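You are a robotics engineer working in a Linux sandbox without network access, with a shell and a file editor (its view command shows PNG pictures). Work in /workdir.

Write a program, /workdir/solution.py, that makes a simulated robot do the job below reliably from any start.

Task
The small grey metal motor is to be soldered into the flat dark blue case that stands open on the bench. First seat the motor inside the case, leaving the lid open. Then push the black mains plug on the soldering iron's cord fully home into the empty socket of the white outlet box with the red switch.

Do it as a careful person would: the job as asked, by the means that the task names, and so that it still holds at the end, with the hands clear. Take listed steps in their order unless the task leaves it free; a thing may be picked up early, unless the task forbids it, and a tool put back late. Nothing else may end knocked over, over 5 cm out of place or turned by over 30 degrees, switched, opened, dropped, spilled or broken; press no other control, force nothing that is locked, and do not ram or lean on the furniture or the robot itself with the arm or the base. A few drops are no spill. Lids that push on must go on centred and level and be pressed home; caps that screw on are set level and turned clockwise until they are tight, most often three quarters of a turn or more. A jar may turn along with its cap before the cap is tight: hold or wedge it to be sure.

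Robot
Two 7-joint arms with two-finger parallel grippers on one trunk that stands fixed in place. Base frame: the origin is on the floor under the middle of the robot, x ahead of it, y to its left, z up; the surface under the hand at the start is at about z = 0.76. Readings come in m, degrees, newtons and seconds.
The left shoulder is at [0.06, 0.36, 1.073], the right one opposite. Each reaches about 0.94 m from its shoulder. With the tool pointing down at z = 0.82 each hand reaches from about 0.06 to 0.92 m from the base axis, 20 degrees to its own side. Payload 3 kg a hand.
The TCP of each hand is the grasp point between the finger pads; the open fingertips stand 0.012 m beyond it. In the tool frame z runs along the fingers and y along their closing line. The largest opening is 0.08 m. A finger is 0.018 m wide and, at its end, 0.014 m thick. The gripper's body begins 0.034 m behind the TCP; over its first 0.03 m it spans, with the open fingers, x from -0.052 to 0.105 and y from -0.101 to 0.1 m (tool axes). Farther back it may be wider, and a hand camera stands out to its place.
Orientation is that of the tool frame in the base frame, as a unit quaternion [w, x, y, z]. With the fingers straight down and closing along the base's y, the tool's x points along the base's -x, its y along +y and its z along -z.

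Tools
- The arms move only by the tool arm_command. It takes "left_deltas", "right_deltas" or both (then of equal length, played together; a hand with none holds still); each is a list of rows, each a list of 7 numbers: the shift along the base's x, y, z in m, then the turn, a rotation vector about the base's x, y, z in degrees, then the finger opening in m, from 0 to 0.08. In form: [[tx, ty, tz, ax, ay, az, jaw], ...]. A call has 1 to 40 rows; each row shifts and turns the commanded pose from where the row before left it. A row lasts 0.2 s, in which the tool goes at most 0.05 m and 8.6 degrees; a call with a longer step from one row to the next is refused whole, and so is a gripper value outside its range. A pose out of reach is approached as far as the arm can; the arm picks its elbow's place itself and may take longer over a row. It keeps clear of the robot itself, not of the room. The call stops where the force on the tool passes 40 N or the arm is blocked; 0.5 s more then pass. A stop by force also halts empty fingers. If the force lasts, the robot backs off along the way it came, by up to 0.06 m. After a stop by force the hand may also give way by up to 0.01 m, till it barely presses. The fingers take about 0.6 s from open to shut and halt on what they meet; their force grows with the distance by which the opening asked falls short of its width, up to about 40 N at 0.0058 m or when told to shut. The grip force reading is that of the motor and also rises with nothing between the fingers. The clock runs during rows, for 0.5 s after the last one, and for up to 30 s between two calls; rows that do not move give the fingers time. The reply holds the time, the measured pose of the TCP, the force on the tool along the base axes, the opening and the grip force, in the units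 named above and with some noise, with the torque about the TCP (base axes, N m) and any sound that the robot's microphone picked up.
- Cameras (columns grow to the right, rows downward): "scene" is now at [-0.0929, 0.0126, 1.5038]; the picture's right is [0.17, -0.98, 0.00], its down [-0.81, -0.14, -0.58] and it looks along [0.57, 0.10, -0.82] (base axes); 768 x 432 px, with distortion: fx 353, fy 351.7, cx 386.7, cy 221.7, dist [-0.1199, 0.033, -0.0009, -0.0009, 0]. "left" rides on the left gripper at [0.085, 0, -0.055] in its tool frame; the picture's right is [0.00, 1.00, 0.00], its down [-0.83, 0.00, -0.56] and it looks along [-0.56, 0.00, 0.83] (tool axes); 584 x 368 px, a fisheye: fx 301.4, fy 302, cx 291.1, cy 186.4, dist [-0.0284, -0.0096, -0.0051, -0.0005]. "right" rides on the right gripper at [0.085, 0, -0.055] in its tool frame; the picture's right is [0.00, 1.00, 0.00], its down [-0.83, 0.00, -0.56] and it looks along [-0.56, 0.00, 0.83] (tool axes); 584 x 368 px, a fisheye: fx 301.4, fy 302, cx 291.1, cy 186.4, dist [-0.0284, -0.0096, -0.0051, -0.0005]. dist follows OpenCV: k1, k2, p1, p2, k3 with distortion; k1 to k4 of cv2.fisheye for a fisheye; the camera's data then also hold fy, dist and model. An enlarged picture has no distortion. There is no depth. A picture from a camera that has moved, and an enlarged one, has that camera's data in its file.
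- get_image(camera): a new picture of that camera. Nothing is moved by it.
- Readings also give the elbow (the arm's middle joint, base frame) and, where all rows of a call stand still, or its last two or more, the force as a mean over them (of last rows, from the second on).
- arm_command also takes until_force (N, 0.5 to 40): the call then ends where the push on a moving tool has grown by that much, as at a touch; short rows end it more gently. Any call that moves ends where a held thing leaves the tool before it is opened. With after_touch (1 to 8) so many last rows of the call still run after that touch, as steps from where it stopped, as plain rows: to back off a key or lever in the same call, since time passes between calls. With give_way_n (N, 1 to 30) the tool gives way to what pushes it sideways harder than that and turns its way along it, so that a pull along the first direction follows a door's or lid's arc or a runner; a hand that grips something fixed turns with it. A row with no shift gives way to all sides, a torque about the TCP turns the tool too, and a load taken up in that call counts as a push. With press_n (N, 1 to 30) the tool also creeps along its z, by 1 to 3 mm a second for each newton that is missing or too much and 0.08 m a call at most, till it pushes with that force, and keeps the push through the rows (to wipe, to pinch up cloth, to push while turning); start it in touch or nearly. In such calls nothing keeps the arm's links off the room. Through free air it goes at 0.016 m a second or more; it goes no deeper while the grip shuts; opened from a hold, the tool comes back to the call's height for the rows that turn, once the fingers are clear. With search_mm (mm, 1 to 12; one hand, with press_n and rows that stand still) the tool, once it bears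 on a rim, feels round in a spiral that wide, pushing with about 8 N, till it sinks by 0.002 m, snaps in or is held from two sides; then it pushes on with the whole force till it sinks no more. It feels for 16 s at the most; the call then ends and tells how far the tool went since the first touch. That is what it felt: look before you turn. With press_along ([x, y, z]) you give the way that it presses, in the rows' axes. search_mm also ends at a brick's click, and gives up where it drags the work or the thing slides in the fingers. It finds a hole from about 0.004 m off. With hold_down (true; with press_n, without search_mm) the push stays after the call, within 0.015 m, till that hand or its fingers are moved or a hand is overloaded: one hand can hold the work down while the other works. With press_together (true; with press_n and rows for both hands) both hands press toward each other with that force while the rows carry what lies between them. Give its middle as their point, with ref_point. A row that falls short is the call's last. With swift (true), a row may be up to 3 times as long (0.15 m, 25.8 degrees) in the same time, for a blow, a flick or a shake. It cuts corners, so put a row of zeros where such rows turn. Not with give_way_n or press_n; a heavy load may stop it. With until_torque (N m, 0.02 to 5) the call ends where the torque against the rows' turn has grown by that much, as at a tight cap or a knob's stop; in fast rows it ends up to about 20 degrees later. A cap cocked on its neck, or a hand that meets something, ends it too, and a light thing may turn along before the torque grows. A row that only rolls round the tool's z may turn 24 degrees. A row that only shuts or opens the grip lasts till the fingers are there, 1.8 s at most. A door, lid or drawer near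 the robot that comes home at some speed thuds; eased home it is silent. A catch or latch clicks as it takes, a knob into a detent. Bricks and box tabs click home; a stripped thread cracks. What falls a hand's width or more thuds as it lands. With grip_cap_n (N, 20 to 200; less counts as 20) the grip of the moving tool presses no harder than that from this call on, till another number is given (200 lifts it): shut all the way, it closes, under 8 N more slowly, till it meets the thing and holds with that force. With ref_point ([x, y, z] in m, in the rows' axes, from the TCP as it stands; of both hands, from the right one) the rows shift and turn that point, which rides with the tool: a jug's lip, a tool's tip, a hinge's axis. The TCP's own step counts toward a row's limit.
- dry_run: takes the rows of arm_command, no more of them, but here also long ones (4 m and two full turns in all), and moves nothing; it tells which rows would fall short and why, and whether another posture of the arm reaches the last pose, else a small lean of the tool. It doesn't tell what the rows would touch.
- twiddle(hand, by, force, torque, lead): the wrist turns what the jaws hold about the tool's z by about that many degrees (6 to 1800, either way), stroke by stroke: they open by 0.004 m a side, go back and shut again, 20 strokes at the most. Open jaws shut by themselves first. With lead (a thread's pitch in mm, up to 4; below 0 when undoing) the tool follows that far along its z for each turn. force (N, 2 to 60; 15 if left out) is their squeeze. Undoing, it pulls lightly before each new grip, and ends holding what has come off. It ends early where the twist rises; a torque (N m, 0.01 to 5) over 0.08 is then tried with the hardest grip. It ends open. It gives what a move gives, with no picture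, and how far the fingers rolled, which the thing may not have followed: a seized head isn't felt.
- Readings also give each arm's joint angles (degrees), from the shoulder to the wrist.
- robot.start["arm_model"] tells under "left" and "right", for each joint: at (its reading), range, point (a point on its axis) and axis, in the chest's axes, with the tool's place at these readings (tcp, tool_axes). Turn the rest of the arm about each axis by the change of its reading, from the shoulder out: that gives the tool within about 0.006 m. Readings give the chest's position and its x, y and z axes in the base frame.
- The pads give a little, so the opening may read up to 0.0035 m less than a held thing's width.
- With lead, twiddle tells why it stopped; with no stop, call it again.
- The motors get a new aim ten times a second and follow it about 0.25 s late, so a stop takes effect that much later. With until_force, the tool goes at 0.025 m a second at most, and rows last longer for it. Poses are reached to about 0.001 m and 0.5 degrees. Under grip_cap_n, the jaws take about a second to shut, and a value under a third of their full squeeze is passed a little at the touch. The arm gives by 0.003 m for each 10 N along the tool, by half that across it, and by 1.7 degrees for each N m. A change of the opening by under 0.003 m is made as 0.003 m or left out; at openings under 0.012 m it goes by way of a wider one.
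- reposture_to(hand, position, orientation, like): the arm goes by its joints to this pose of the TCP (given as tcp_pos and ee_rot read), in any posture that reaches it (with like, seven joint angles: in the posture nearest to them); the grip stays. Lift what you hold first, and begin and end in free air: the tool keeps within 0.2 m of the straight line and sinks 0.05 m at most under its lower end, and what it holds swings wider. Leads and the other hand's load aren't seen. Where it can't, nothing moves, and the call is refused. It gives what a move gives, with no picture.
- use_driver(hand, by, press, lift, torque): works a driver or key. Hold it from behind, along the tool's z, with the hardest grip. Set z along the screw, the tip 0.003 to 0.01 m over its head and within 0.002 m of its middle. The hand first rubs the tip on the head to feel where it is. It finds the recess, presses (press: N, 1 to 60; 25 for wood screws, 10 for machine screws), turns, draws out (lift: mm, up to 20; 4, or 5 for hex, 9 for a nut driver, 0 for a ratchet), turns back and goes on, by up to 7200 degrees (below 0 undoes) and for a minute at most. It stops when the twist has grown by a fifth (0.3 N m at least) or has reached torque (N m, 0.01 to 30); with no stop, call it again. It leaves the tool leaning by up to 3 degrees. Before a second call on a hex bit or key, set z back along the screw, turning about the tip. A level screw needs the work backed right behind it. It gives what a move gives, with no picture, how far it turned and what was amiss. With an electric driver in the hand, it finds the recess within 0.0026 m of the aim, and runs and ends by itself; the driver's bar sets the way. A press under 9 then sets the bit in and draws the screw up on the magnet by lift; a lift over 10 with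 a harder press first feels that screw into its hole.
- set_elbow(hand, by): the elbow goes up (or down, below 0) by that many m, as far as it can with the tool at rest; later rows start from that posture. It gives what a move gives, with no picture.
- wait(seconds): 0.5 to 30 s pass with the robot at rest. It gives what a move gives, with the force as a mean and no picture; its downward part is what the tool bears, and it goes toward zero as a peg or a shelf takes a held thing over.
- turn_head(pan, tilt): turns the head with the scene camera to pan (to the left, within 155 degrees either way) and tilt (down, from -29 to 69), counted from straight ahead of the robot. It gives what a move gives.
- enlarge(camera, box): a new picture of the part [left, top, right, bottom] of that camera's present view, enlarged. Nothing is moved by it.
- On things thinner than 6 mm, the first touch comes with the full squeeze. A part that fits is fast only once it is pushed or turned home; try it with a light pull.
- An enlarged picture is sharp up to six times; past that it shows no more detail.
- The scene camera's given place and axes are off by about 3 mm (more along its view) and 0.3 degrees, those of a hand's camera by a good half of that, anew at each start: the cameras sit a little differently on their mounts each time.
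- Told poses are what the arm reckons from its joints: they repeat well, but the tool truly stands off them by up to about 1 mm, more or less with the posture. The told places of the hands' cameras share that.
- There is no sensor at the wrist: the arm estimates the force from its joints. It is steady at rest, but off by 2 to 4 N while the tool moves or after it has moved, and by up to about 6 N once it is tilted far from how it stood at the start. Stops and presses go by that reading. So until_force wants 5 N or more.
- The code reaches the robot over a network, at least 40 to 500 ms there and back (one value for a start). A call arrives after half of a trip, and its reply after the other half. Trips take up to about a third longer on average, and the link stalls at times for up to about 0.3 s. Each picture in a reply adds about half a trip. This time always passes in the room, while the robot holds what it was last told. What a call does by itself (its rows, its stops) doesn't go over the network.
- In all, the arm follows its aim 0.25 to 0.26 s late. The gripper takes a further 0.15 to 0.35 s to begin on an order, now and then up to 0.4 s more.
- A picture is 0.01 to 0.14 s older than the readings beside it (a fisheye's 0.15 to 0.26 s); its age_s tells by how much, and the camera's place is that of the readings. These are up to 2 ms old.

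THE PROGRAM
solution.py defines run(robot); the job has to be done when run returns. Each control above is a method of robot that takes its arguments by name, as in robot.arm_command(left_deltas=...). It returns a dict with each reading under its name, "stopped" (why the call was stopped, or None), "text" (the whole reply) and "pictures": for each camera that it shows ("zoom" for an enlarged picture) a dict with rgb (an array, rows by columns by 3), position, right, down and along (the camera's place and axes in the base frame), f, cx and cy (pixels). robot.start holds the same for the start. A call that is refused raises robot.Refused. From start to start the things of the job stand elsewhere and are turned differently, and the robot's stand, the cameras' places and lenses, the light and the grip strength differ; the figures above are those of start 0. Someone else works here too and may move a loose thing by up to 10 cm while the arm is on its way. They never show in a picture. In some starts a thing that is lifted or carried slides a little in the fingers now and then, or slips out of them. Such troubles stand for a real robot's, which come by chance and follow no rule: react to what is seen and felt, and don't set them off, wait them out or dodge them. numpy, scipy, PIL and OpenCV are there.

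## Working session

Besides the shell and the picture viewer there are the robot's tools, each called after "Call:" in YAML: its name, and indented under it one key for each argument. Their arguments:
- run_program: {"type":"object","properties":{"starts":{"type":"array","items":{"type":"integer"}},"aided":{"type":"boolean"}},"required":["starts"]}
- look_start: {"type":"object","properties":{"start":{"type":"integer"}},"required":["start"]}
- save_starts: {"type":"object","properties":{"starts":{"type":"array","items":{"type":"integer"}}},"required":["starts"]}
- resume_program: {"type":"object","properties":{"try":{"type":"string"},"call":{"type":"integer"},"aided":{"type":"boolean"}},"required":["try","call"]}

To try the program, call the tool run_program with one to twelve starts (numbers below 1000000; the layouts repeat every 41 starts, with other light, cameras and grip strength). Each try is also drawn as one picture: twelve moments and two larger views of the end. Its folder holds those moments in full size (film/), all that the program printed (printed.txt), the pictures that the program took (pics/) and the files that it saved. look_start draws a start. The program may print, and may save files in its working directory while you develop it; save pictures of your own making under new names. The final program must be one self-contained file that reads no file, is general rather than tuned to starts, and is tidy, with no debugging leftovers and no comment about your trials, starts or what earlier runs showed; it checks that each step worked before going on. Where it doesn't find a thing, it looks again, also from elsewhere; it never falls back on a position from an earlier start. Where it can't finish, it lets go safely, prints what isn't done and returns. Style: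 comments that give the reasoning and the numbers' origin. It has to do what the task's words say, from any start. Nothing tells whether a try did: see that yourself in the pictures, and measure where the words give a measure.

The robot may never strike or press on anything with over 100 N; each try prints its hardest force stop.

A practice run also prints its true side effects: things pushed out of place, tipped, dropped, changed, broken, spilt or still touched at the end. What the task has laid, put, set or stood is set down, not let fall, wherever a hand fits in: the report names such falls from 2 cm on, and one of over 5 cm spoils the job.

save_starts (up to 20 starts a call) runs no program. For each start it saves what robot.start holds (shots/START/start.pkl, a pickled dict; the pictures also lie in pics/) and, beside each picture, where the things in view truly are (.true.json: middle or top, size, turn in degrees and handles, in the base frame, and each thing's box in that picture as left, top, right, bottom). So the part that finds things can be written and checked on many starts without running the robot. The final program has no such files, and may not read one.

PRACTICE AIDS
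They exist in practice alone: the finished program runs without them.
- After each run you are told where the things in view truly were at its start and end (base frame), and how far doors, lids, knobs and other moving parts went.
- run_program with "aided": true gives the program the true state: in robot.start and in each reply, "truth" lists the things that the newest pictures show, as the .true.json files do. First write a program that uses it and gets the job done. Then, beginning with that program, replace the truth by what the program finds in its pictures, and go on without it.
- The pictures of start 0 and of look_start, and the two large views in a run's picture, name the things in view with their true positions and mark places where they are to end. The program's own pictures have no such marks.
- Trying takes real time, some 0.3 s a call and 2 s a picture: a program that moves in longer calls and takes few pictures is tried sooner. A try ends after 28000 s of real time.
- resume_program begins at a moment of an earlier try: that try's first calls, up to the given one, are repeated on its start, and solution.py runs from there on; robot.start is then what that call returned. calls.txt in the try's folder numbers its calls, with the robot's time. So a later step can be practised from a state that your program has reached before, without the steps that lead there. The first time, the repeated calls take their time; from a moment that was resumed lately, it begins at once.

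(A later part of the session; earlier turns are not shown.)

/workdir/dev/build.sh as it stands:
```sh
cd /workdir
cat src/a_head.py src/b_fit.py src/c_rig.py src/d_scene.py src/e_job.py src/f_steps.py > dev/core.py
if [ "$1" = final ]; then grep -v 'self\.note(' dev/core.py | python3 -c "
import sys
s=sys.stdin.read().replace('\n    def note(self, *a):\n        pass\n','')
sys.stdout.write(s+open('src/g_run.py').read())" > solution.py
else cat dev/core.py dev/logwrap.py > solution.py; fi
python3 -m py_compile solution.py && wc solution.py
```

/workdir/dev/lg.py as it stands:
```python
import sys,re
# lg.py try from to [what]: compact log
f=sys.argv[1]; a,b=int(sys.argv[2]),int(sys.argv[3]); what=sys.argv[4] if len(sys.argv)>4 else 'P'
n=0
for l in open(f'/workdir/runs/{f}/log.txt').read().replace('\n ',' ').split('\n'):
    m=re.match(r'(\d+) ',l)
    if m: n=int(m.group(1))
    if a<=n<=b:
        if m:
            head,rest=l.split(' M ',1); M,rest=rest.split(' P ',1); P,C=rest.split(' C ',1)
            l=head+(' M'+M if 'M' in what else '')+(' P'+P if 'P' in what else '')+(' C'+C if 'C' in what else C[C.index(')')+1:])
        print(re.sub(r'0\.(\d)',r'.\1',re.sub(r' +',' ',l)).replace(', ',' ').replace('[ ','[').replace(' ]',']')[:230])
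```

```bash
cd /workdir && python3 dev/lg.py 081_start189 20 170 M | grep -v "check\|best_fit\|survey ended\| 1\.0[4-9]" | cut -c1-190
```

```text
# choose left -.63 .04 [0. -20.] [0. -20.] aside 55 .5s
33 204.0 l [.4245 .0968 .911] [0. -20. -.2] [.2 -.2 .5] .0801 M([.426 .097 .777] -167.0 90) 95.0 
# choose left -.75 .04 [0. -20.] [0. -20.] aside 55 .5s
37 209.9 l [.4249 .0987 .8648] [.1 -19.9 .2] [1.1 -.3 .4] .0399 M([.426 .097 .777] -167.0 90) 95.0 
38 211.6 l [.4253 .0977 .805] [-0. -19.9 .2] [.3 1.5 1.3] .0399 M([.426 .097 .777] -167.0 90) 95.0 
40 214.2 l [.4241 .0981 .774] [.1 -20. -.3] [-.3 -.5 1.6] .0399 M([.426 .097 .777] -167.0 90) 95.0 
41 216.4 l [.4242 .0981 .7739] [.1 -20. -.3] [-.2 -.4 1.6] .0211 M([.426 .099 .777] -173.0 90) 95.0 
42 218.4 l [.4249 .0979 .8654] [-0. -19.8 .2] [1.5 .4 -2.3] .0211 M([.427 .098 .868] -129.0 90) 95.0 
# choose left -4.08 .0 False [-0. 55.] aside None .2s
44 226.4 l [.3948 .1276 .8202] [-.1 54.7 -.2] [-.2 1. 2.1] .0211 M([.391 .129 .822] -18.0 87) 95.0 
45 229.1 l [.3947 .1281 .7831] [-.1 54.7 -.2] [-1.2 1.5 4.1] .0211 M([.391 .129 .785] -18.0 87) 95.0 
46 231.4 l [.395 .1283 .7748] [-.1 54.7 -.2] [.7 1.3 1.6] .0211 M([.392 .13 .777] -18.0 87) 95.0 stopped in row 6 (left hand): the force 
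47 233.6 l [.3946 .1282 .7746] [-.2 54.5 -.2] [-1.3 .9 1.7] .034 M([.39 .136 .77] -18.0 45) 95.0 
48 236.3 l [.3947 .1283 .9097] [-.2 55. -0.] [-.3 1. 1.1] .0338 M([.39 .137 .771] -18.0 41) 95.0 
# set_down ended 2.9s
# seat_motor ended 9.1s
# survey missing None socket [-3.7 -.5 .0] yaw -.3 | M [-.9 .8 -1.4] yaw .3 tilt 0/41 | P [-1.7 .8 -.7] yaw .4 tilt -0,12/12 | clutter 4968 cord 2358 7.8s
# choose left .67 .04 [180. -20.] [242. -20.] aside None 1.2s
69 276.3 l [.3889 .1384 .9101] [18.4 -2.2 -.2] [-.6 -.2 .5] .0801 M([.39 .137 .771] -18.0 41) 95.0 
# choose left .55 .04 [181. -20.] [242. -20.] aside None 1.1s
73 283.1 l [.3903 .1366 .8633] [1.803e+02 -1.980e+01 1.000e-01] [-1.5 .2 .7] .0399 M([.39 .137 .771] -18.0 41) 95.0 
74 284.8 l [.3899 .1378 .8031] [1.804e+02 -2.030e+01 -1.000e-01] [-.8 .8 1.5] .0399 M([.39 .137 .771] -18.0 41) 95.0 
76 287.2 l [.3897 .1368 .7734] [1.806e+02 -1.980e+01 -1.000e-01] [-.9 -.2 1.2] .0399 M([.39 .137 .771] -18.0 41) 95.0 
77 289.6 l [.3897 .1369 .7734] [1.806e+02 -1.980e+01 -1.000e-01] [-.9 -.2 1.3] .0196 M([.39 .137 .77] -179.0 42) 95.0 
78 291.1 l [.3899 .1375 .8036] [18.5 -19.8 .3] [-.6 .4 -.5] .0196 M([.39 .138 .8] -179.0 42) 95.0 
79 294.6 l [.4853 .1387 .822] [241.7 -1.9 -.3] [-2.8 .3 -.7] .0111 M([.465 .08 .771] 176.0 29) 95.0 stopped in row 14 (left hand): the held 
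!! 79 arm_command ['stopped in row 14 (left hand): the held thing left the tool; the commanded pose is now the measured one']
# seat_motor [] SETBACK stopped in row 14 (left hand): the held thing left the tool; the commanded pose is now the measured one
80 295.9 l [.4852 .1388 .8218] [2.415e+02 -1.090e+01 -2.000e-01] [-2.7 .4 -.8] .0 M([.461 .02 .771] 176.0 60) 95.0 
81 297.3 l [.4853 .1387 .8218] [2.415e+02 -1.090e+01 -2.000e-01] [-2.8 .4 -.7] .0129 M([.461 .019 .771] 176.0 58) 95.0 
82 299.4 l [.4855 .1392 .9117] [2.416e+02 -1.090e+01 -2.000e-01] [.8 -.7 -.4] .0129 M([.461 .019 .771] 176.0 58) 95.0 
# survey missing None socket [-3.7 -.5 .0] yaw -.3 | M [-1.3 1.3 -1.4] yaw -.0 tilt 1/58 | P [-.9 1.1 -.9] yaw .5 tilt -0,12/12 | clutter 4773 cord 2365 9.4s
# choose left .74 .04 [176. -20.] [242. -20.] aside None 1.1s
106 347.3 l [.4593 .0203 .9093] [1.761e+02 -2.010e+01 1.000e-01] [.2 -.5 1.3] .0801 M([.461 .019 .771] 176.0 58) 95.0 
# choose left .62 .04 [176. -20.] [242. -20.] aside None 1.0s
110 353.1 l [.4607 .0192 .8632] [1.757e+02 -1.990e+01 1.000e-01] [-1. -.4 .8] .0399 M([.461 .019 .771] 176.0 58) 95.0 
111 354.9 l [.4607 .0194 .8046] [176.3 -2.1 0.] [1. -.6 1.] .0399 M([.461 .019 .771] 176.0 58) 95.0 
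113 357.5 l [.4609 .0197 .7733] [1.758e+02 -2.010e+01 1.000e-01] [-.2 1.4 2.3] .0399 M([.461 .019 .771] 176.0 58) 95.0 
114 359.7 l [.461 .0198 .7733] [1.758e+02 -2.010e+01 1.000e-01] [-.1 1.4 2.1] .0201 M([.461 .02 .77] 176.0 57) 95.0 
115 361.0 l [.4604 .019 .8035] [175.8 -2.2 -.4] [.5 -.7 -1.5] .0201 M([.46 .02 .801] 175.0 57) 95.0 
116 362.3 l [.4611 .0199 .8145] [175.9 -4.2 -.2] [-.2 1.4 -.5] .0163 M([.452 .007 .771] 178.0 55) 95.0 stopped in row 4 (left hand): the held t
!! 116 arm_command ['stopped in row 4 (left hand): the held thing left the tool; the commanded pose is now the measured one']
# seat_motor [] SETBACK stopped in row 4 (left hand): the held thing left the tool; the commanded pose is now the measured one
117 363.7 l [.4608 .0198 .8146] [1.76e+02 -4.20e+00 -1.00e-01] [-.6 1.5 -.1] .0 M([.452 .003 .771] 178.0 73) 95.0 
118 365.0 l [.4609 .0198 .8146] [1.76e+02 -4.20e+00 -1.00e-01] [-.7 1.4 -.1] .0129 M([.452 .003 .771] 178.0 73) 95.0 
119 367.2 l [.4608 .02 .9096] [1.76e+02 -4.20e+00 -1.00e-01] [-.4 -.2 .2] .0129 M([.452 .003 .771] 178.0 73) 95.0 
# survey missing None socket [-3.7 -.5 .0] yaw -.3 | M [-1.1 1.4 -1.5] yaw -.2 tilt 0/73 | P [-1.6 .8 -.7] yaw .5 tilt -0,12/12 | clutter 4767 cord 2207 7.6s
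# choose left .74 .04 [178. -20.] [242. -20.] aside None 1.2s
140 406.4 l [.4508 .0036 .9099] [177.6 -19.9 0.] [-.6 .1 1.2] .0799 M([.452 .003 .771] 178.0 73) 95.0 
# choose left .62 .04 [178. -20.] [242. -20.] aside None 1.0s
144 412.3 l [.4521 .0042 .8635] [178. -19.9 0.] [-1.1 .3 1.5] .0399 M([.452 .003 .771] 178.0 73) 95.0 
145 414.1 l [.4523 .0033 .8033] [178. -19.9 0.] [-.8 .4 .8] .0399 M([.452 .003 .771] 178.0 73) 95.0 
147 416.5 l [.4524 .0032 .7736] [1.777e+02 -2.020e+01 -1.000e-01] [.1 .7 1.3] .0399 M([.452 .003 .771] 178.0 73) 95.0 
148 418.9 l [.4524 .0032 .7737] [1.777e+02 -2.020e+01 -1.000e-01] [.2 .8 1.2] .0197 M([.452 .004 .77] 178.0 73) 95.0 
149 42.2 l [.4517 .0045 .8034] [178.1 -2.2 0.] [1.1 -.4 .7] .0197 M([.452 .005 .8] 178.0 73) 95.0 
150 424.7 l [.5647 .1396 .8906] [2.414e+02 -2.000e+01 2.000e-01] [-.1 -.2 -.6] .0197 M([.565 .14 .887] -119.0 73) 95.0 
152 427.4 l [.5774 .1616 .8056] [242. -19.6 -.3] [.7 .1 -.5] .0197 M([.577 .163 .802] -118.0 73) 95.0 
154 43.2 l [.582 .1721 .7776] [242. -2.3 -0.] [1.7 .1 1.4] .0197 M([.582 .173 .774] -118.0 73) 95.0 
155 431.6 l [.582 .1722 .7776] [242. -2.3 -0.] [1.9 .1 1.1] .0316 M([.583 .173 .775] -118.0 83) 95.0 
156 434.4 l [.5644 .1395 .9102] [242. -19.8 .4] [.1 2.1 -.8] .0316 M([.583 .173 .775] -118.0 83) 95.0 
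# seat_motor ended 6.4s
# survey missing None socket [-3.7 -.5 .0] yaw -.3 | M [-1.5 -.8 -.9] yaw -.7 tilt 1/83 | P [-1.7 .7 -.6] yaw .4 tilt -0,12/12 | clutter 4789 cord 2289 7.6s
```

```bash
cd /workdir && bash dev/build.sh final && cp solution.py dev/final_082.py && awk 'length>120' solution.py; grep -n "truth\|pickle\|note(\|open(" solution.py; python3 -m pyflakes solution.py 2>&1 | head; tail -5 solution.py
```

```text
  1932  12894 104166 solution.py
python3.13: No module named pyflakes
        print("Not done, as last seen: " + "; ".join(left.values()) if left else "Done.")


def run(robot):
    Job(robot).work()
```

Call:
run_program:
  starts: [76,77,78,79,80,81,267,230,444,186]

```text
start 76: the program ran to its end; ended at 519 s after 347 calls; force stops 0; side effects: none; picture: runs/082_start76/film.png
truly, at the start (base frame, m): small motor middle [0.359, -0.09, 0.77], turned -82.0 degrees; flat bit case middle [0.726, -0.086, 0.768], turned 19.0 degrees; soldering iron plug middle [0.758, 0.048, 0.781], turned -90.0 degrees; socket middle [0.885, -0.01, 0.79], turned -90.0 degrees; white solvent dish middle [0.59, -0.34, 0.777], turned -90.0 degrees; large screwdriver middle [0.71, 0.285, 0.771], turned -15.0 degrees; soldering iron cord middle [0.607, 0.239, 0.764]; nipper handle middle [0.715, 0.29, 0.778], turned to 29.8 degrees (shut 0.0, open 30.0); steel parts dish middle [0.67, -0.23, 0.77], turned -90.0 degrees; wire nippers middle [0.708, 0.337, 0.767], turned 5.0 degrees; blue bottle cap middle [0.75, -0.345, 0.871], turned -90.0 degrees; small screwdriver middle [0.733, 0.242, 0.767], turned -18.0 degrees; bit case lid middle [0.684, -0.1, 0.816], turned to 95.0 degrees (shut 0.0, open 95.0); red test probe middle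 [0.77, 0.318, 0.77], turned -137.0 degrees; alcohol bottle middle [0.75, -0.345, 0.818], turned -90.0 degrees; black test probe middle [0.759, 0.389, 0.766], turned 10.0 degrees
truly, at the end (base frame, m): small motor middle [0.733, -0.09, 0.774], turned -161.0 degrees; flat bit case middle [0.726, -0.086, 0.768], turned 19.0 degrees; soldering iron plug middle [0.885, -0.01, 0.804], turned -90.0 degrees; socket middle [0.885, -0.01, 0.79], turned -90.0 degrees; blue bottle cap middle [0.75, -0.345, 0.871], turned -90.0 degrees; bit case lid middle [0.684, -0.1, 0.816], turned to 95.0 degrees (shut 0.0, open 95.0); soldering iron cord middle [0.646, 0.219, 0.767]; steel parts dish middle [0.67, -0.23, 0.77], turned -90.0 degrees; large screwdriver middle [0.71, 0.285, 0.771], turned -15.0 degrees; white solvent dish middle [0.59, -0.34, 0.777], turned -90.0 degrees; nipper handle middle [0.715, 0.29, 0.778], turned to 29.8 degrees (shut 0.0, open 30.0); alcohol bottle middle [0.75, -0.345, 0.818], turned -90.0 degrees; small screwdriver middle [0.733, 0.242, 0.767], turned -18.0 degrees; wire nippers middle [0.708, 0.337, 0.767], turned 5.0 degrees; spliced stiff wire middle [0.772, -0.244, 0.763], turned -82.0 degrees; red test probe middle [0.77, 0.318, 0.77], turned -138.0 degrees
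truly, parts that move: nipper handle turns from 0 (shut) to 30 (open) degrees: 29.8 at the start, 29.8 to 29.8 on the way, 29.8 at the end; bit case lid turns from 0 (shut) to 95 (open) degrees: 95 at the start, 95 to 95 on the way, 95 at the end; iron temperature wheel turns from -125 (shut) to 125 (open) degrees: 25 at the start, 25 to 25 on the way, 25 at the end; bench outlet switch turns from -12 (shut) to 12 (open) degrees: -12 at the start, -12 to -12 on the way, -12 at the end; cells drawer slides from 0 (shut) to 105 (open) mm: 0 at the start, 0 to 0 on the way, 0 at the end; capacitors drawer slides from 0 (shut) to 105 (open) mm: 0 at the start, 0 to 0 on the way, 0 at the end; stand solder reel turns from -720 (shut) to 720 (open) degrees: 0 at the start, 0 to 0 on the way, 0 at the end; tweezer leaf turns from 0 (shut) to 3 (open) degrees: 3.2 at the start, 3.2 to 3.2 on the way, 3.2 at the end
Setback: the motor isn't where it was
Setback: stopped in row 5 (right hand): the held thing left the tool; the commanded pose is now the measured one
Setback: stopped in row 10 (right hand): the held thing left the tool; the commanded pose is now the measured one
Setback: stopped in row 5 (right hand): the held thing left the tool; the commanded pose is now the measured one
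Done.

start 77: the program ran to its end; ended at 231 s after 152 calls; force stops 0; side effects: none; picture: runs/082_start77/film.png
truly, at the start (base frame, m): small motor middle [0.702, 0.054, 0.77], turned 128.0 degrees; flat bit case middle [0.618, 0.149, 0.768], turned -166.0 degrees; soldering iron plug middle [0.733, -0.091, 0.781], turned 103.0 degrees; socket middle [0.885, 0.04, 0.79], turned -90.0 degrees; blue bottle cap middle [0.75, -0.295, 0.871], turned -90.0 degrees; steel parts dish middle [0.67, -0.18, 0.77], turned -90.0 degrees; white solvent dish middle [0.59, -0.29, 0.777], turned -90.0 degrees; alcohol bottle middle [0.75, -0.295, 0.818], turned -90.0 degrees; spliced stiff wire middle [0.772, -0.194, 0.763], turned -82.0 degrees; bit case lid middle [0.661, 0.16, 0.816], turned to 95.0 degrees (shut 0.0, open 95.0); large screwdriver middle [0.71, 0.335, 0.771], turned -15.0 degrees; soldering iron cord middle [0.642, 0.255, 0.764]; test lamp middle [0.84, -0.145, 0.784], turned -85.0 degrees; nipper handle middle [0.715, 0.34, 0.778], turned to 29.8 degrees (shut 0.0, open 30.0); bench outlet switch middle [0.886, -0.026, 0.796], turned to -12.0 degrees (shut -12.0, open 12.0); wire nippers middle [0.708, 0.387, 0.767], turned 5.0 degrees
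truly, at the end (base frame, m): small motor middle [0.618, 0.149, 0.775], turned 14.0 degrees; flat bit case middle [0.618, 0.149, 0.768], turned -166.0 degrees; soldering iron plug middle [0.885, 0.04, 0.804], turned -90.0 degrees; socket middle [0.885, 0.04, 0.79], turned -90.0 degrees; bit case lid middle [0.661, 0.16, 0.816], turned to 95.0 degrees (shut 0.0, open 95.0); blue bottle cap middle [0.75, -0.295, 0.871], turned -90.0 degrees; soldering iron cord middle [0.651, 0.262, 0.767]; steel parts dish middle [0.67, -0.18, 0.77], turned -90.0 degrees; large screwdriver middle [0.71, 0.335, 0.771], turned -15.0 degrees; white solvent dish middle [0.59, -0.29, 0.777], turned -90.0 degrees; nipper handle middle [0.715, 0.34, 0.778], turned to 29.8 degrees (shut 0.0, open 30.0); alcohol bottle middle [0.75, -0.295, 0.818], turned -90.0 degrees; small screwdriver middle [0.733, 0.292, 0.767], turned -18.0 degrees; wire nippers middle [0.708, 0.387, 0.767], turned 5.0 degrees; spliced stiff wire middle [0.772, -0.194, 0.763], turned -82.0 degrees; red test probe middle [0.77, 0.368, 0.77], turned -138.0 degrees
truly, parts that move: bit case lid turns from 0 (shut) to 95 (open) degrees: 95 at the start, 95 to 95 on the way, 95 at the end; nipper handle turns from 0 (shut) to 30 (open) degrees: 29.8 at the start, 29.8 to 29.8 on the way, 29.8 at the end; bench outlet switch turns from -12 (shut) to 12 (open) degrees: -12 at the start, -12 to -12 on the way, -12 at the end; iron temperature wheel turns from -125 (shut) to 125 (open) degrees: 25 at the start, 25 to 25 on the way, 25 at the end; cells drawer slides from 0 (shut) to 105 (open) mm: 0 at the start, 0 to 0 on the way, 0 at the end; capacitors drawer slides from 0 (shut) to 105 (open) mm: 0 at the start, 0 to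 0 on the way, 0 at the end; relays drawer slides from 0 (shut) to 105 (open) mm: 0 at the start, 0 to 0 on the way, 0 at the end; stand solder reel turns from -720 (shut) to 720 (open) degrees: 0 at the start, 0 to 0 on the way, 0 at the end
Done.

start 78: the program ran to its end; ended at 243 s after 158 calls; force stops 0; side effects: none; picture: runs/082_start78/film.png
truly, at the start (base frame, m): small motor middle [0.451, -0.091, 0.77], turned -55.0 degrees; flat bit case middle [0.547, 0.013, 0.768], turned -161.0 degrees; soldering iron plug middle [0.755, 0.15, 0.781], turned 26.0 degrees; socket middle [0.885, 0.04, 0.79], turned -90.0 degrees; blue bottle cap middle [0.75, -0.295, 0.871], turned -90.0 degrees; alcohol bottle middle [0.75, -0.295, 0.818], turned -90.0 degrees; steel parts dish middle [0.67, -0.18, 0.77], turned -90.0 degrees; white solvent dish middle [0.59, -0.29, 0.777], turned -90.0 degrees; spliced stiff wire middle [0.772, -0.194, 0.763], turned -82.0 degrees; test lamp middle [0.84, -0.145, 0.784], turned -85.0 degrees; bit case lid middle [0.589, 0.027, 0.816], turned to 95.0 degrees (shut 0.0, open 95.0); bench outlet switch middle [0.886, -0.026, 0.796], turned to -12.0 degrees (shut -12.0, open 12.0); soldering iron cord middle [0.613, 0.29, 0.765]; large screwdriver middle [0.71, 0.335, 0.771], turned -15.0 degrees; nipper handle middle [0.715, 0.34, 0.778], turned to 29.8 degrees (shut 0.0, open 30.0); small screwdriver middle [0.733, 0.292, 0.767], turned -18.0 degrees
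truly, at the end (base frame, m): small motor middle [0.546, 0.016, 0.775], turned 19.0 degrees; flat bit case middle [0.547, 0.013, 0.768], turned -161.0 degrees; soldering iron plug middle [0.885, 0.04, 0.804], turned -90.0 degrees; socket middle [0.885, 0.04, 0.79], turned -90.0 degrees; blue bottle cap middle [0.75, -0.295, 0.871], turned -90.0 degrees; soldering iron cord middle [0.618, 0.275, 0.769]; steel parts dish middle [0.67, -0.18, 0.77], turned -90.0 degrees; large screwdriver middle [0.71, 0.335, 0.771], turned -15.0 degrees; white solvent dish middle [0.59, -0.29, 0.777], turned -90.0 degrees; bit case lid middle [0.589, 0.027, 0.816], turned to 95.0 degrees (shut 0.0, open 95.0); nipper handle middle [0.715, 0.34, 0.778], turned to 29.8 degrees (shut 0.0, open 30.0); alcohol bottle middle [0.75, -0.295, 0.818], turned -90.0 degrees; small screwdriver middle [0.733, 0.292, 0.767], turned -18.0 degrees; wire nippers middle [0.708, 0.387, 0.767], turned 5.0 degrees; spliced stiff wire middle [0.772, -0.194, 0.763], turned -82.0 degrees; red test probe middle [0.77, 0.368, 0.77], turned -137.0 degrees
truly, parts that move: bit case lid turns from 0 (shut) to 95 (open) degrees: 95 at the start, 95 to 95 on the way, 95 at the end; bench outlet switch turns from -12 (shut) to 12 (open) degrees: -12 at the start, -12 to -12 on the way, -12 at the end; nipper handle turns from 0 (shut) to 30 (open) degrees: 29.8 at the start, 29.8 to 29.8 on the way, 29.8 at the end; iron temperature wheel turns from -125 (shut) to 125 (open) degrees: 25 at the start, 25 to 25 on the way, 25 at the end; stand solder reel turns from -720 (shut) to 720 (open) degrees: 0 at the start, 0 to 0 on the way, 0 at the end; salvage drawer slides from 0 (shut) to 105 (open) mm: 0 at the start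, 0 to 0 on the way, 0 at the end; cells drawer slides from 0 (shut) to 105 (open) mm: 0 at the start, 0 to 0 on the way, 0 at the end; resistors drawer slides from 0 (shut) to 105 (open) mm: 0 at the start, 0 to 0 on the way, 0 at the end
Setback: the motor isn't where it was
Done.

start 79: the program ran to its end; ended at 370 s after 189 calls; force stops 0; side effects: none; picture: runs/082_start79/film.png
truly, at the start (base frame, m): small motor middle [0.289, 0.108, 0.77], turned -179.0 degrees; flat bit case middle [0.698, 0.028, 0.768], turned -41.0 degrees; soldering iron plug middle [0.644, 0.136, 0.781], turned 136.0 degrees; socket middle [0.885, 0.09, 0.79], turned -90.0 degrees; blue bottle cap middle [0.75, -0.245, 0.871], turned -90.0 degrees; white solvent dish middle [0.59, -0.24, 0.777], turned -90.0 degrees; soldering iron cord middle [0.606, 0.355, 0.765]; large screwdriver middle [0.71, 0.385, 0.771], turned -15.0 degrees; steel parts dish middle [0.67, -0.13, 0.77], turned -90.0 degrees; alcohol bottle middle [0.75, -0.245, 0.818], turned -90.0 degrees; bit case lid middle [0.665, 0.057, 0.816], turned to 95.0 degrees (shut 0.0, open 95.0); nipper handle middle [0.716, 0.39, 0.778], turned to 29.8 degrees (shut 0.0, open 30.0); spliced stiff wire middle [0.772, -0.144, 0.763], turned -82.0 degrees; small screwdriver middle [0.733, 0.342, 0.767], turned -18.0 degrees; wire nippers middle [0.708, 0.437, 0.767], turned 5.0 degrees; test lamp middle [0.84, -0.095, 0.784], turned -85.0 degrees
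truly, at the end (base frame, m): small motor middle [0.703, 0.026, 0.775], turned 139.0 degrees; flat bit case middle [0.698, 0.028, 0.768], turned -41.0 degrees; soldering iron plug middle [0.885, 0.09, 0.804], turned -90.0 degrees; socket middle [0.885, 0.09, 0.79], turned -90.0 degrees; blue bottle cap middle [0.75, -0.245, 0.871], turned -90.0 degrees; soldering iron cord middle [0.628, 0.309, 0.773]; steel parts dish middle [0.67, -0.13, 0.77], turned -90.0 degrees; large screwdriver middle [0.71, 0.385, 0.771], turned -15.0 degrees; bit case lid middle [0.665, 0.057, 0.816], turned to 95.0 degrees (shut 0.0, open 95.0); white solvent dish middle [0.59, -0.24, 0.777], turned -90.0 degrees; alcohol bottle middle [0.75, -0.245, 0.818], turned -90.0 degrees; nipper handle middle [0.716, 0.39, 0.778], turned to 29.8 degrees (shut 0.0, open 30.0); small screwdriver middle [0.733, 0.342, 0.767], turned -18.0 degrees; spliced stiff wire middle [0.772, -0.144, 0.763], turned -82.0 degrees; wire nippers middle [0.708, 0.437, 0.767], turned 5.0 degrees; red test probe middle [0.77, 0.418, 0.77], turned -137.0 degrees
truly, parts that move: bit case lid turns from 0 (shut) to 95 (open) degrees: 95 at the start, 95 to 95 on the way, 95 at the end; nipper handle turns from 0 (shut) to 30 (open) degrees: 29.8 at the start, 29.8 to 29.8 on the way, 29.8 at the end; iron temperature wheel turns from -125 (shut) to 125 (open) degrees: 25 at the start, 25 to 25 on the way, 25 at the end; bench outlet switch turns from -12 (shut) to 12 (open) degrees: -12 at the start, -12 to -12 on the way, -12 at the end; tweezer leaf turns from 0 (shut) to 3 (open) degrees: 3.2 at the start, 3.2 to 3.2 on the way, 3.2 at the end; cells drawer slides from 0 (shut) to 105 (open) mm: 0 at the start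, 0 to 0 on the way, 0 at the end; stand solder reel turns from -720 (shut) to 720 (open) degrees: 0 at the start, 0 to 0 on the way, 0 at the end; salvage drawer slides from 0 (shut) to 105 (open) mm: 0 at the start, 0 to 0 on the way, 0 at the end
Setback: stopped in row 10 (left hand): the held thing left the tool; the commanded pose is now the measured one
Setback: stopped in row 5 (right hand): the held thing left the tool; the commanded pose is now the measured one
Done.

start 80: the program ran to its end; ended at 243 s after 149 calls; force stops 0; side effects: none; picture: runs/082_start80/film.png
truly, at the start (base frame, m): small motor middle [0.335, 0.128, 0.77], turned -130.0 degrees; flat bit case middle [0.742, -0.064, 0.768], turned 95.0 degrees; soldering iron plug middle [0.662, 0.072, 0.781], turned -122.0 degrees; socket middle [0.885, -0.01, 0.79], turned -90.0 degrees; blue bottle cap middle [0.75, -0.345, 0.871], turned -90.0 degrees; bit case lid middle [0.746, -0.108, 0.816], turned to 95.0 degrees (shut 0.0, open 95.0); steel parts dish middle [0.67, -0.23, 0.77], turned -90.0 degrees; alcohol bottle middle [0.75, -0.345, 0.818], turned -90.0 degrees; spliced stiff wire middle [0.772, -0.244, 0.763], turned -82.0 degrees; white solvent dish middle [0.59, -0.34, 0.777], turned -90.0 degrees; test lamp middle [0.84, -0.195, 0.784], turned -85.0 degrees; bench outlet switch middle [0.886, -0.076, 0.796], turned to -12.0 degrees (shut -12.0, open 12.0); soldering iron cord middle [0.587, 0.246, 0.764]; large screwdriver middle [0.71, 0.285, 0.771], turned -15.0 degrees; nipper handle middle [0.715, 0.29, 0.778], turned to 29.8 degrees (shut 0.0, open 30.0); small screwdriver middle [0.733, 0.242, 0.767], turned -18.0 degrees
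truly, at the end (base frame, m): small motor middle [0.74, -0.065, 0.774], turned -85.0 degrees; flat bit case middle [0.742, -0.064, 0.768], turned 95.0 degrees; soldering iron plug middle [0.885, -0.01, 0.804], turned -90.0 degrees; socket middle [0.885, -0.01, 0.79], turned -90.0 degrees; blue bottle cap middle [0.75, -0.345, 0.871], turned -90.0 degrees; soldering iron cord middle [0.648, 0.226, 0.771]; steel parts dish middle [0.67, -0.23, 0.77], turned -90.0 degrees; large screwdriver middle [0.71, 0.285, 0.771], turned -15.0 degrees; bit case lid middle [0.746, -0.108, 0.816], turned to 95.0 degrees (shut 0.0, open 95.0); white solvent dish middle [0.59, -0.34, 0.777], turned -90.0 degrees; nipper handle middle [0.715, 0.29, 0.778], turned to 29.8 degrees (shut 0.0, open 30.0); alcohol bottle middle [0.75, -0.345, 0.818], turned -90.0 degrees; small screwdriver middle [0.733, 0.242, 0.767], turned -18.0 degrees; wire nippers middle [0.708, 0.337, 0.767], turned 5.0 degrees; spliced stiff wire middle [0.772, -0.244, 0.763], turned -82.0 degrees; red test probe middle [0.77, 0.318, 0.77], turned -137.0 degrees
truly, parts that move: bit case lid turns from 0 (shut) to 95 (open) degrees: 95 at the start, 95 to 95 on the way, 95 at the end; bench outlet switch turns from -12 (shut) to 12 (open) degrees: -12 at the start, -12 to -12 on the way, -12 at the end; nipper handle turns from 0 (shut) to 30 (open) degrees: 29.8 at the start, 29.8 to 29.8 on the way, 29.8 at the end; tweezer leaf turns from 0 (shut) to 3 (open) degrees: 3.2 at the start, 3.2 to 3.2 on the way, 3.2 at the end; stand solder reel turns from -720 (shut) to 720 (open) degrees: 0 at the start, 0 to 0 on the way, 0 at the end; parts box lid turns from 0 (shut) to 110 (open) degrees: 91 at the start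, 91 to 91 on the way, 91 at the end
Setback: stopped in row 5 (right hand): the held thing left the tool; the commanded pose is now the measured one
Done.

start 81: the program ran to its end; ended at 218 s after 128 calls; force stops 0; side effects: none; picture: runs/082_start81/film.png
truly, at the start (base frame, m): small motor middle [0.491, 0.177, 0.77], turned 6.0 degrees; flat bit case middle [0.541, -0.075, 0.768], turned 161.0 degrees; soldering iron plug middle [0.718, -0.033, 0.781], turned -58.0 degrees; socket middle [0.885, 0.04, 0.79], turned -90.0 degrees; white solvent dish middle [0.59, -0.29, 0.777], turned -90.0 degrees; bit case lid middle [0.583, -0.089, 0.816], turned to 95.0 degrees (shut 0.0, open 95.0); blue bottle cap middle [0.75, -0.295, 0.871], turned -90.0 degrees; steel parts dish middle [0.67, -0.18, 0.77], turned -90.0 degrees; alcohol bottle middle [0.75, -0.295, 0.818], turned -90.0 degrees; soldering iron cord middle [0.586, 0.256, 0.765]; large screwdriver middle [0.71, 0.335, 0.771], turned -15.0 degrees; spliced stiff wire middle [0.772, -0.194, 0.763], turned -82.0 degrees; nipper handle middle [0.715, 0.34, 0.778], turned to 29.8 degrees (shut 0.0, open 30.0); small screwdriver middle [0.733, 0.292, 0.767], turned -18.0 degrees; wire nippers middle [0.708, 0.387, 0.767], turned 5.0 degrees; test lamp middle [0.84, -0.145, 0.784], turned -85.0 degrees
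truly, at the end (base frame, m): small motor middle [0.55, -0.051, 0.775], turned -16.0 degrees; flat bit case middle [0.541, -0.075, 0.768], turned 161.0 degrees; soldering iron plug middle [0.885, 0.04, 0.804], turned -90.0 degrees; socket middle [0.885, 0.04, 0.79], turned -90.0 degrees; bit case lid middle [0.583, -0.089, 0.816], turned to 95.0 degrees (shut 0.0, open 95.0); blue bottle cap middle [0.75, -0.295, 0.871], turned -90.0 degrees; soldering iron cord middle [0.621, 0.276, 0.771]; steel parts dish middle [0.67, -0.18, 0.77], turned -90.0 degrees; large screwdriver middle [0.71, 0.335, 0.771], turned -15.0 degrees; white solvent dish middle [0.59, -0.29, 0.777], turned -90.0 degrees; nipper handle middle [0.715, 0.34, 0.778], turned to 29.8 degrees (shut 0.0, open 30.0); alcohol bottle middle [0.75, -0.295, 0.818], turned -90.0 degrees; small screwdriver middle [0.733, 0.292, 0.767], turned -18.0 degrees; spliced stiff wire middle [0.772, -0.194, 0.763], turned -82.0 degrees; wire nippers middle [0.708, 0.387, 0.767], turned 5.0 degrees; red test probe middle [0.77, 0.368, 0.77], turned -137.0 degrees
truly, parts that move: bit case lid turns from 0 (shut) to 95 (open) degrees: 95 at the start, 95 to 95 on the way, 95 at the end; nipper handle turns from 0 (shut) to 30 (open) degrees: 29.8 at the start, 29.8 to 29.8 on the way, 29.8 at the end; tweezer leaf turns from 0 (shut) to 3 (open) degrees: 3.2 at the start, 3.2 to 3.2 on the way, 3.2 at the end; bench outlet switch turns from -12 (shut) to 12 (open) degrees: -12 at the start, -12 to -12 on the way, -12 at the end; stand solder reel turns from -720 (shut) to 720 (open) degrees: 0 at the start, 0 to 0 on the way, 0 at the end; cells drawer slides from 0 (shut) to 105 (open) mm: 0 at the start, 0 to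 0 on the way, 0 at the end; salvage drawer slides from 0 (shut) to 105 (open) mm: 0 at the start, 0 to 0 on the way, 0 at the end; resistors drawer slides from 0 (shut) to 105 (open) mm: 0 at the start, 0 to 0 on the way, 0 at the end
Done.

start 267: the program ran to its end; ended at 241 s after 161 calls; force stops 0; side effects: none; picture: runs/082_start267/film.png
truly, at the start (base frame, m): small motor middle [0.698, 0.089, 0.771], turned 115.0 degrees; flat bit case middle [0.694, -0.017, 0.768], turned -146.0 degrees; soldering iron plug middle [0.654, 0.091, 0.781], turned -17.0 degrees; socket middle [0.885, 0.04, 0.79], turned -90.0 degrees; blue bottle cap middle [0.75, -0.295, 0.871], turned -90.0 degrees; white solvent dish middle [0.59, -0.29, 0.777], turned -90.0 degrees; alcohol bottle middle [0.75, -0.295, 0.818], turned -90.0 degrees; steel parts dish middle [0.67, -0.18, 0.77], turned -90.0 degrees; soldering iron cord middle [0.595, 0.283, 0.764]; large screwdriver middle [0.71, 0.335, 0.771], turned -15.0 degrees; nipper handle middle [0.715, 0.34, 0.778], turned to 29.8 degrees (shut 0.0, open 30.0); small screwdriver middle [0.733, 0.292, 0.767], turned -18.0 degrees; spliced stiff wire middle [0.772, -0.194, 0.763], turned -82.0 degrees; bit case lid middle [0.73, 0.008, 0.816], turned to 95.0 degrees (shut 0.0, open 95.0); wire nippers middle [0.708, 0.387, 0.767], turned 5.0 degrees; red test probe middle [0.77, 0.368, 0.77], turned -137.0 degrees
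truly, at the end (base frame, m): small motor middle [0.698, -0.015, 0.774], turned -64.0 degrees; flat bit case middle [0.694, -0.017, 0.768], turned -146.0 degrees; soldering iron plug middle [0.885, 0.04, 0.804], turned -90.0 degrees; socket middle [0.885, 0.04, 0.79], turned -90.0 degrees; blue bottle cap middle [0.75, -0.295, 0.871], turned -90.0 degrees; soldering iron cord middle [0.647, 0.285, 0.766]; steel parts dish middle [0.67, -0.18, 0.77], turned -90.0 degrees; large screwdriver middle [0.71, 0.335, 0.771], turned -15.0 degrees; white solvent dish middle [0.59, -0.29, 0.777], turned -90.0 degrees; nipper handle middle [0.715, 0.34, 0.778], turned to 29.8 degrees (shut 0.0, open 30.0); alcohol bottle middle [0.75, -0.295, 0.818], turned -90.0 degrees; small screwdriver middle [0.733, 0.292, 0.767], turned -18.0 degrees; bit case lid middle [0.73, 0.008, 0.816], turned to 95.0 degrees (shut 0.0, open 95.0); spliced stiff wire middle [0.772, -0.194, 0.763], turned -82.0 degrees; wire nippers middle [0.708, 0.387, 0.767], turned 5.0 degrees; red test probe middle [0.77, 0.368, 0.77], turned -137.0 degrees
truly, parts that move: nipper handle turns from 0 (shut) to 30 (open) degrees: 29.8 at the start, 29.8 to 29.8 on the way, 29.8 at the end; bit case lid turns from 0 (shut) to 95 (open) degrees: 95 at the start, 95 to 95 on the way, 95 at the end; iron temperature wheel turns from -125 (shut) to 125 (open) degrees: 25 at the start, 25 to 25 on the way, 25 at the end; tweezer leaf turns from 0 (shut) to 3 (open) degrees: 3.2 at the start, 3.2 to 3.2 on the way, 3.2 at the end; bench outlet switch turns from -12 (shut) to 12 (open) degrees: -12 at the start, -12 to -12 on the way, -12 at the end; stand solder reel turns from -720 (shut) to 720 (open) degrees: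 0 at the start, 0 to 0 on the way, 0 at the end; salvage drawer slides from 0 (shut) to 105 (open) mm: 0 at the start, 0 to 0 on the way, 0 at the end; cells drawer slides from 0 (shut) to 105 (open) mm: 0 at the start, 0 to 0 on the way, 0 at the end
Done.

start 230: the program ran to its end; ended at 208 s after 143 calls; force stops 0; side effects: none; picture: runs/082_start230/film.png
truly, at the start (base frame, m): small motor middle [0.305, 0.156, 0.77], turned 113.0 degrees; flat bit case middle [0.587, 0.177, 0.768], turned -118.0 degrees; soldering iron plug middle [0.666, -0.043, 0.781], turned 45.0 degrees; socket middle [0.885, 0.04, 0.79], turned -90.0 degrees; large screwdriver middle [0.71, 0.335, 0.771], turned -15.0 degrees; bit case lid middle [0.608, 0.216, 0.816], turned to 95.0 degrees (shut 0.0, open 95.0); wire nippers middle [0.708, 0.387, 0.767], turned 5.0 degrees; nipper handle middle [0.716, 0.34, 0.778], turned to 29.8 degrees (shut 0.0, open 30.0); blue bottle cap middle [0.75, -0.295, 0.871], turned -90.0 degrees; soldering iron cord middle [0.656, 0.261, 0.769]; black meter lead middle [0.673, 0.531, 0.763]; steel parts dish middle [0.67, -0.18, 0.77], turned -90.0 degrees; tweezer leaf middle [0.702, 0.529, 0.769], turned to 3.2 degrees (shut 0.0, open 3.0); iron temperature wheel middle [0.624, 0.596, 0.778], turned to 25.0 degrees (shut -125.0, open 125.0); curved tweezers middle [0.707, 0.532, 0.765], turned 46.0 degrees; black test probe middle [0.759, 0.439, 0.766], turned 10.0 degrees
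truly, at the end (base frame, m): small motor middle [0.594, 0.175, 0.775], turned 60.0 degrees; flat bit case middle [0.587, 0.177, 0.768], turned -118.0 degrees; soldering iron plug middle [0.885, 0.04, 0.804], turned -90.0 degrees; socket middle [0.885, 0.04, 0.79], turned -90.0 degrees; bit case lid middle [0.608, 0.216, 0.816], turned to 95.0 degrees (shut 0.0, open 95.0); blue bottle cap middle [0.75, -0.295, 0.871], turned -90.0 degrees; soldering iron cord middle [0.683, 0.269, 0.773]; steel parts dish middle [0.67, -0.18, 0.77], turned -90.0 degrees; large screwdriver middle [0.71, 0.335, 0.771], turned -15.0 degrees; white solvent dish middle [0.59, -0.29, 0.777], turned -90.0 degrees; nipper handle middle [0.716, 0.34, 0.778], turned to 29.8 degrees (shut 0.0, open 30.0); alcohol bottle middle [0.75, -0.295, 0.818], turned -90.0 degrees; small screwdriver middle [0.733, 0.292, 0.767], turned -18.0 degrees; spliced stiff wire middle [0.772, -0.194, 0.763], turned -82.0 degrees; wire nippers middle [0.708, 0.387, 0.767], turned 5.0 degrees; red test probe middle [0.77, 0.369, 0.77], turned -138.0 degrees
truly, parts that move: bit case lid turns from 0 (shut) to 95 (open) degrees: 95 at the start, 95 to 95 on the way, 95 at the end; nipper handle turns from 0 (shut) to 30 (open) degrees: 29.8 at the start, 29.8 to 29.8 on the way, 29.8 at the end; tweezer leaf turns from 0 (shut) to 3 (open) degrees: 3.2 at the start, 3.2 to 3.2 on the way, 3.2 at the end; iron temperature wheel turns from -125 (shut) to 125 (open) degrees: 25 at the start, 25 to 25 on the way, 25 at the end; bench outlet switch turns from -12 (shut) to 12 (open) degrees: -12 at the start, -12 to -12 on the way, -12 at the end; stand solder reel turns from -720 (shut) to 720 (open) degrees: 0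 at the start, 0 to 0 on the way, 0 at the end; salvage drawer slides from 0 (shut) to 105 (open) mm: 0 at the start, 0 to 0 on the way, 0 at the end; cells drawer slides from 0 (shut) to 105 (open) mm: 0 at the start, 0 to 0 on the way, 0 at the end
Done.

start 444: the program ran to its end; ended at 709 s after 452 calls; force stops 0; side effects: none; picture: runs/082_start444/film.png
truly, at the start (base frame, m): small motor middle [0.475, 0.347, 0.77], turned -59.0 degrees; flat bit case middle [0.751, 0.132, 0.768], turned -64.0 degrees; soldering iron plug middle [0.644, 0.173, 0.781], turned 26.0 degrees; socket middle [0.935, 0.09, 0.79], turned -90.0 degrees; blue bottle cap middle [0.8, -0.245, 0.871], turned -90.0 degrees; large screwdriver middle [0.76, 0.385, 0.771], turned -15.0 degrees; steel parts dish middle [0.72, -0.13, 0.77], turned -90.0 degrees; white solvent dish middle [0.64, -0.24, 0.777], turned -90.0 degrees; alcohol bottle middle [0.8, -0.245, 0.818], turned -90.0 degrees; soldering iron cord middle [0.677, 0.321, 0.767]; nipper handle middle [0.765, 0.39, 0.778], turned to 29.8 degrees (shut 0.0, open 30.0); wire nippers middle [0.758, 0.437, 0.767], turned 5.0 degrees; spliced stiff wire middle [0.822, -0.144, 0.763], turned -82.0 degrees; small screwdriver middle [0.783, 0.342, 0.767], turned -18.0 degrees; bit case lid middle [0.732, 0.171, 0.816], turned to 95.0 degrees (shut 0.0, open 95.0); test lamp middle [0.89, -0.095, 0.784], turned -85.0 degrees
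truly, at the end (base frame, m): small motor middle [0.762, 0.136, 0.775], turned -58.0 degrees; flat bit case middle [0.746, 0.133, 0.768], turned -64.0 degrees; soldering iron plug middle [0.935, 0.09, 0.804], turned -90.0 degrees; socket middle [0.935, 0.09, 0.79], turned -90.0 degrees; blue bottle cap middle [0.8, -0.245, 0.871], turned -90.0 degrees; bit case lid middle [0.726, 0.172, 0.816], turned to 95.0 degrees (shut 0.0, open 95.0); steel parts dish middle [0.72, -0.13, 0.77], turned -90.0 degrees; soldering iron cord middle [0.727, 0.327, 0.767]; large screwdriver middle [0.76, 0.385, 0.771], turned -15.0 degrees; white solvent dish middle [0.64, -0.24, 0.777], turned -90.0 degrees; nipper handle middle [0.766, 0.39, 0.778], turned to 29.8 degrees (shut 0.0, open 30.0); alcohol bottle middle [0.8, -0.245, 0.818], turned -90.0 degrees; small screwdriver middle [0.783, 0.342, 0.767], turned -18.0 degrees; wire nippers middle [0.758, 0.437, 0.767], turned 5.0 degrees; spliced stiff wire middle [0.822, -0.144, 0.763], turned -82.0 degrees; red test probe middle [0.82, 0.419, 0.77], turned -138.0 degrees
truly, parts that move: nipper handle turns from 0 (shut) to 30 (open) degrees: 29.8 at the start, 29.8 to 29.8 on the way, 29.8 at the end; bit case lid turns from 0 (shut) to 95 (open) degrees: 95 at the start, 12.5 to 95 on the way, 95 at the end; tweezer leaf turns from 0 (shut) to 3 (open) degrees: 3.2 at the start, 3.2 to 3.2 on the way, 3.2 at the end; iron temperature wheel turns from -125 (shut) to 125 (open) degrees: 25 at the start, 25 to 25 on the way, 25 at the end; bench outlet switch turns from -12 (shut) to 12 (open) degrees: -12 at the start, -12 to -12 on the way, -12 at the end; cells drawer slides from 0 (shut) to 105 (open) mm: 0 at the start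, 0 to 0 on the way, 0 at the end; sleeves drawer slides from 0 (shut) to 105 (open) mm: 0 at the start, 0 to 0 on the way, 0 at the end; salvage drawer slides from 0 (shut) to 105 (open) mm: 0 at the start, 0 to 0 on the way, 0 at the end
Setback: the plug can't be brought to an angle that reaches the socket
Setback: stopped in row 6 (left hand): the held thing left the tool; the commanded pose is now the measured one
Setback: stopped in row 6 (left hand): the held thing left the tool; the commanded pose is now the measured one
Setback: stopped in row 5 (left hand): the held thing left the tool; the commanded pose is now the measured one
Setback: stopped in row 5 (left hand): the held thing left the tool; the commanded pose is now the measured one
Done.

start 186: the program ran to its end; ended at 257 s after 126 calls; force stops 0; side effects: none; picture: runs/082_start186/film.png
truly, at the start (base frame, m): small motor middle [0.352, 0.213, 0.77], turned 78.0 degrees; flat bit case middle [0.687, -0.114, 0.768], turned -124.0 degrees; soldering iron plug middle [0.58, -0.076, 0.781], turned 68.0 degrees; socket middle [0.885, -0.06, 0.79], turned -90.0 degrees; blue bottle cap middle [0.75, -0.395, 0.871], turned -90.0 degrees; white solvent dish middle [0.59, -0.39, 0.777], turned -90.0 degrees; alcohol bottle middle [0.75, -0.395, 0.818], turned -90.0 degrees; steel parts dish middle [0.67, -0.28, 0.77], turned -90.0 degrees; large screwdriver middle [0.71, 0.235, 0.771], turned -15.0 degrees; soldering iron cord middle [0.59, 0.18, 0.765]; spliced stiff wire middle [0.772, -0.294, 0.763], turned -82.0 degrees; nipper handle middle [0.715, 0.24, 0.778], turned to 29.8 degrees (shut 0.0, open 30.0); wire nippers middle [0.708, 0.287, 0.767], turned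 5.0 degrees; small screwdriver middle [0.733, 0.192, 0.767], turned -18.0 degrees; bit case lid middle [0.712, -0.078, 0.816], turned to 95.0 degrees (shut 0.0, open 95.0); test lamp middle [0.84, -0.245, 0.784], turned -85.0 degrees
truly, at the end (base frame, m): small motor middle [0.691, -0.116, 0.775], turned 31.0 degrees; flat bit case middle [0.687, -0.114, 0.768], turned -124.0 degrees; soldering iron plug middle [0.885, -0.06, 0.804], turned -90.0 degrees; socket middle [0.885, -0.06, 0.79], turned -90.0 degrees; blue bottle cap middle [0.75, -0.395, 0.871], turned -90.0 degrees; soldering iron cord middle [0.621, 0.167, 0.768]; steel parts dish middle [0.67, -0.28, 0.77], turned -90.0 degrees; large screwdriver middle [0.71, 0.235, 0.771], turned -15.0 degrees; white solvent dish middle [0.59, -0.39, 0.777], turned -90.0 degrees; nipper handle middle [0.715, 0.24, 0.778], turned to 29.8 degrees (shut 0.0, open 30.0); alcohol bottle middle [0.75, -0.395, 0.818], turned -90.0 degrees; small screwdriver middle [0.733, 0.192, 0.767], turned -18.0 degrees; bit case lid middle [0.712, -0.078, 0.816], turned to 95.0 degrees (shut 0.0, open 95.0); wire nippers middle [0.708, 0.287, 0.767], turned 5.0 degrees; spliced stiff wire middle [0.772, -0.294, 0.763], turned -82.0 degrees; red test probe middle [0.77, 0.268, 0.77], turned -137.0 degrees
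truly, parts that move: nipper handle turns from 0 (shut) to 30 (open) degrees: 29.8 at the start, 29.8 to 29.8 on the way, 29.8 at the end; bit case lid turns from 0 (shut) to 95 (open) degrees: 95 at the start, 95 to 95 on the way, 95 at the end; bench outlet switch turns from -12 (shut) to 12 (open) degrees: -12 at the start, -12 to -12 on the way, -12 at the end; tweezer leaf turns from 0 (shut) to 3 (open) degrees: 3.2 at the start, 3.2 to 3.2 on the way, 3.2 at the end; stand solder reel turns from -720 (shut) to 720 (open) degrees: 0 at the start, 0 to 0 on the way, 0 at the end; parts box lid turns from 0 (shut) to 110 (open) degrees: 91 at the start, 91 to 91 on the way, 91 at the end
Done.
```

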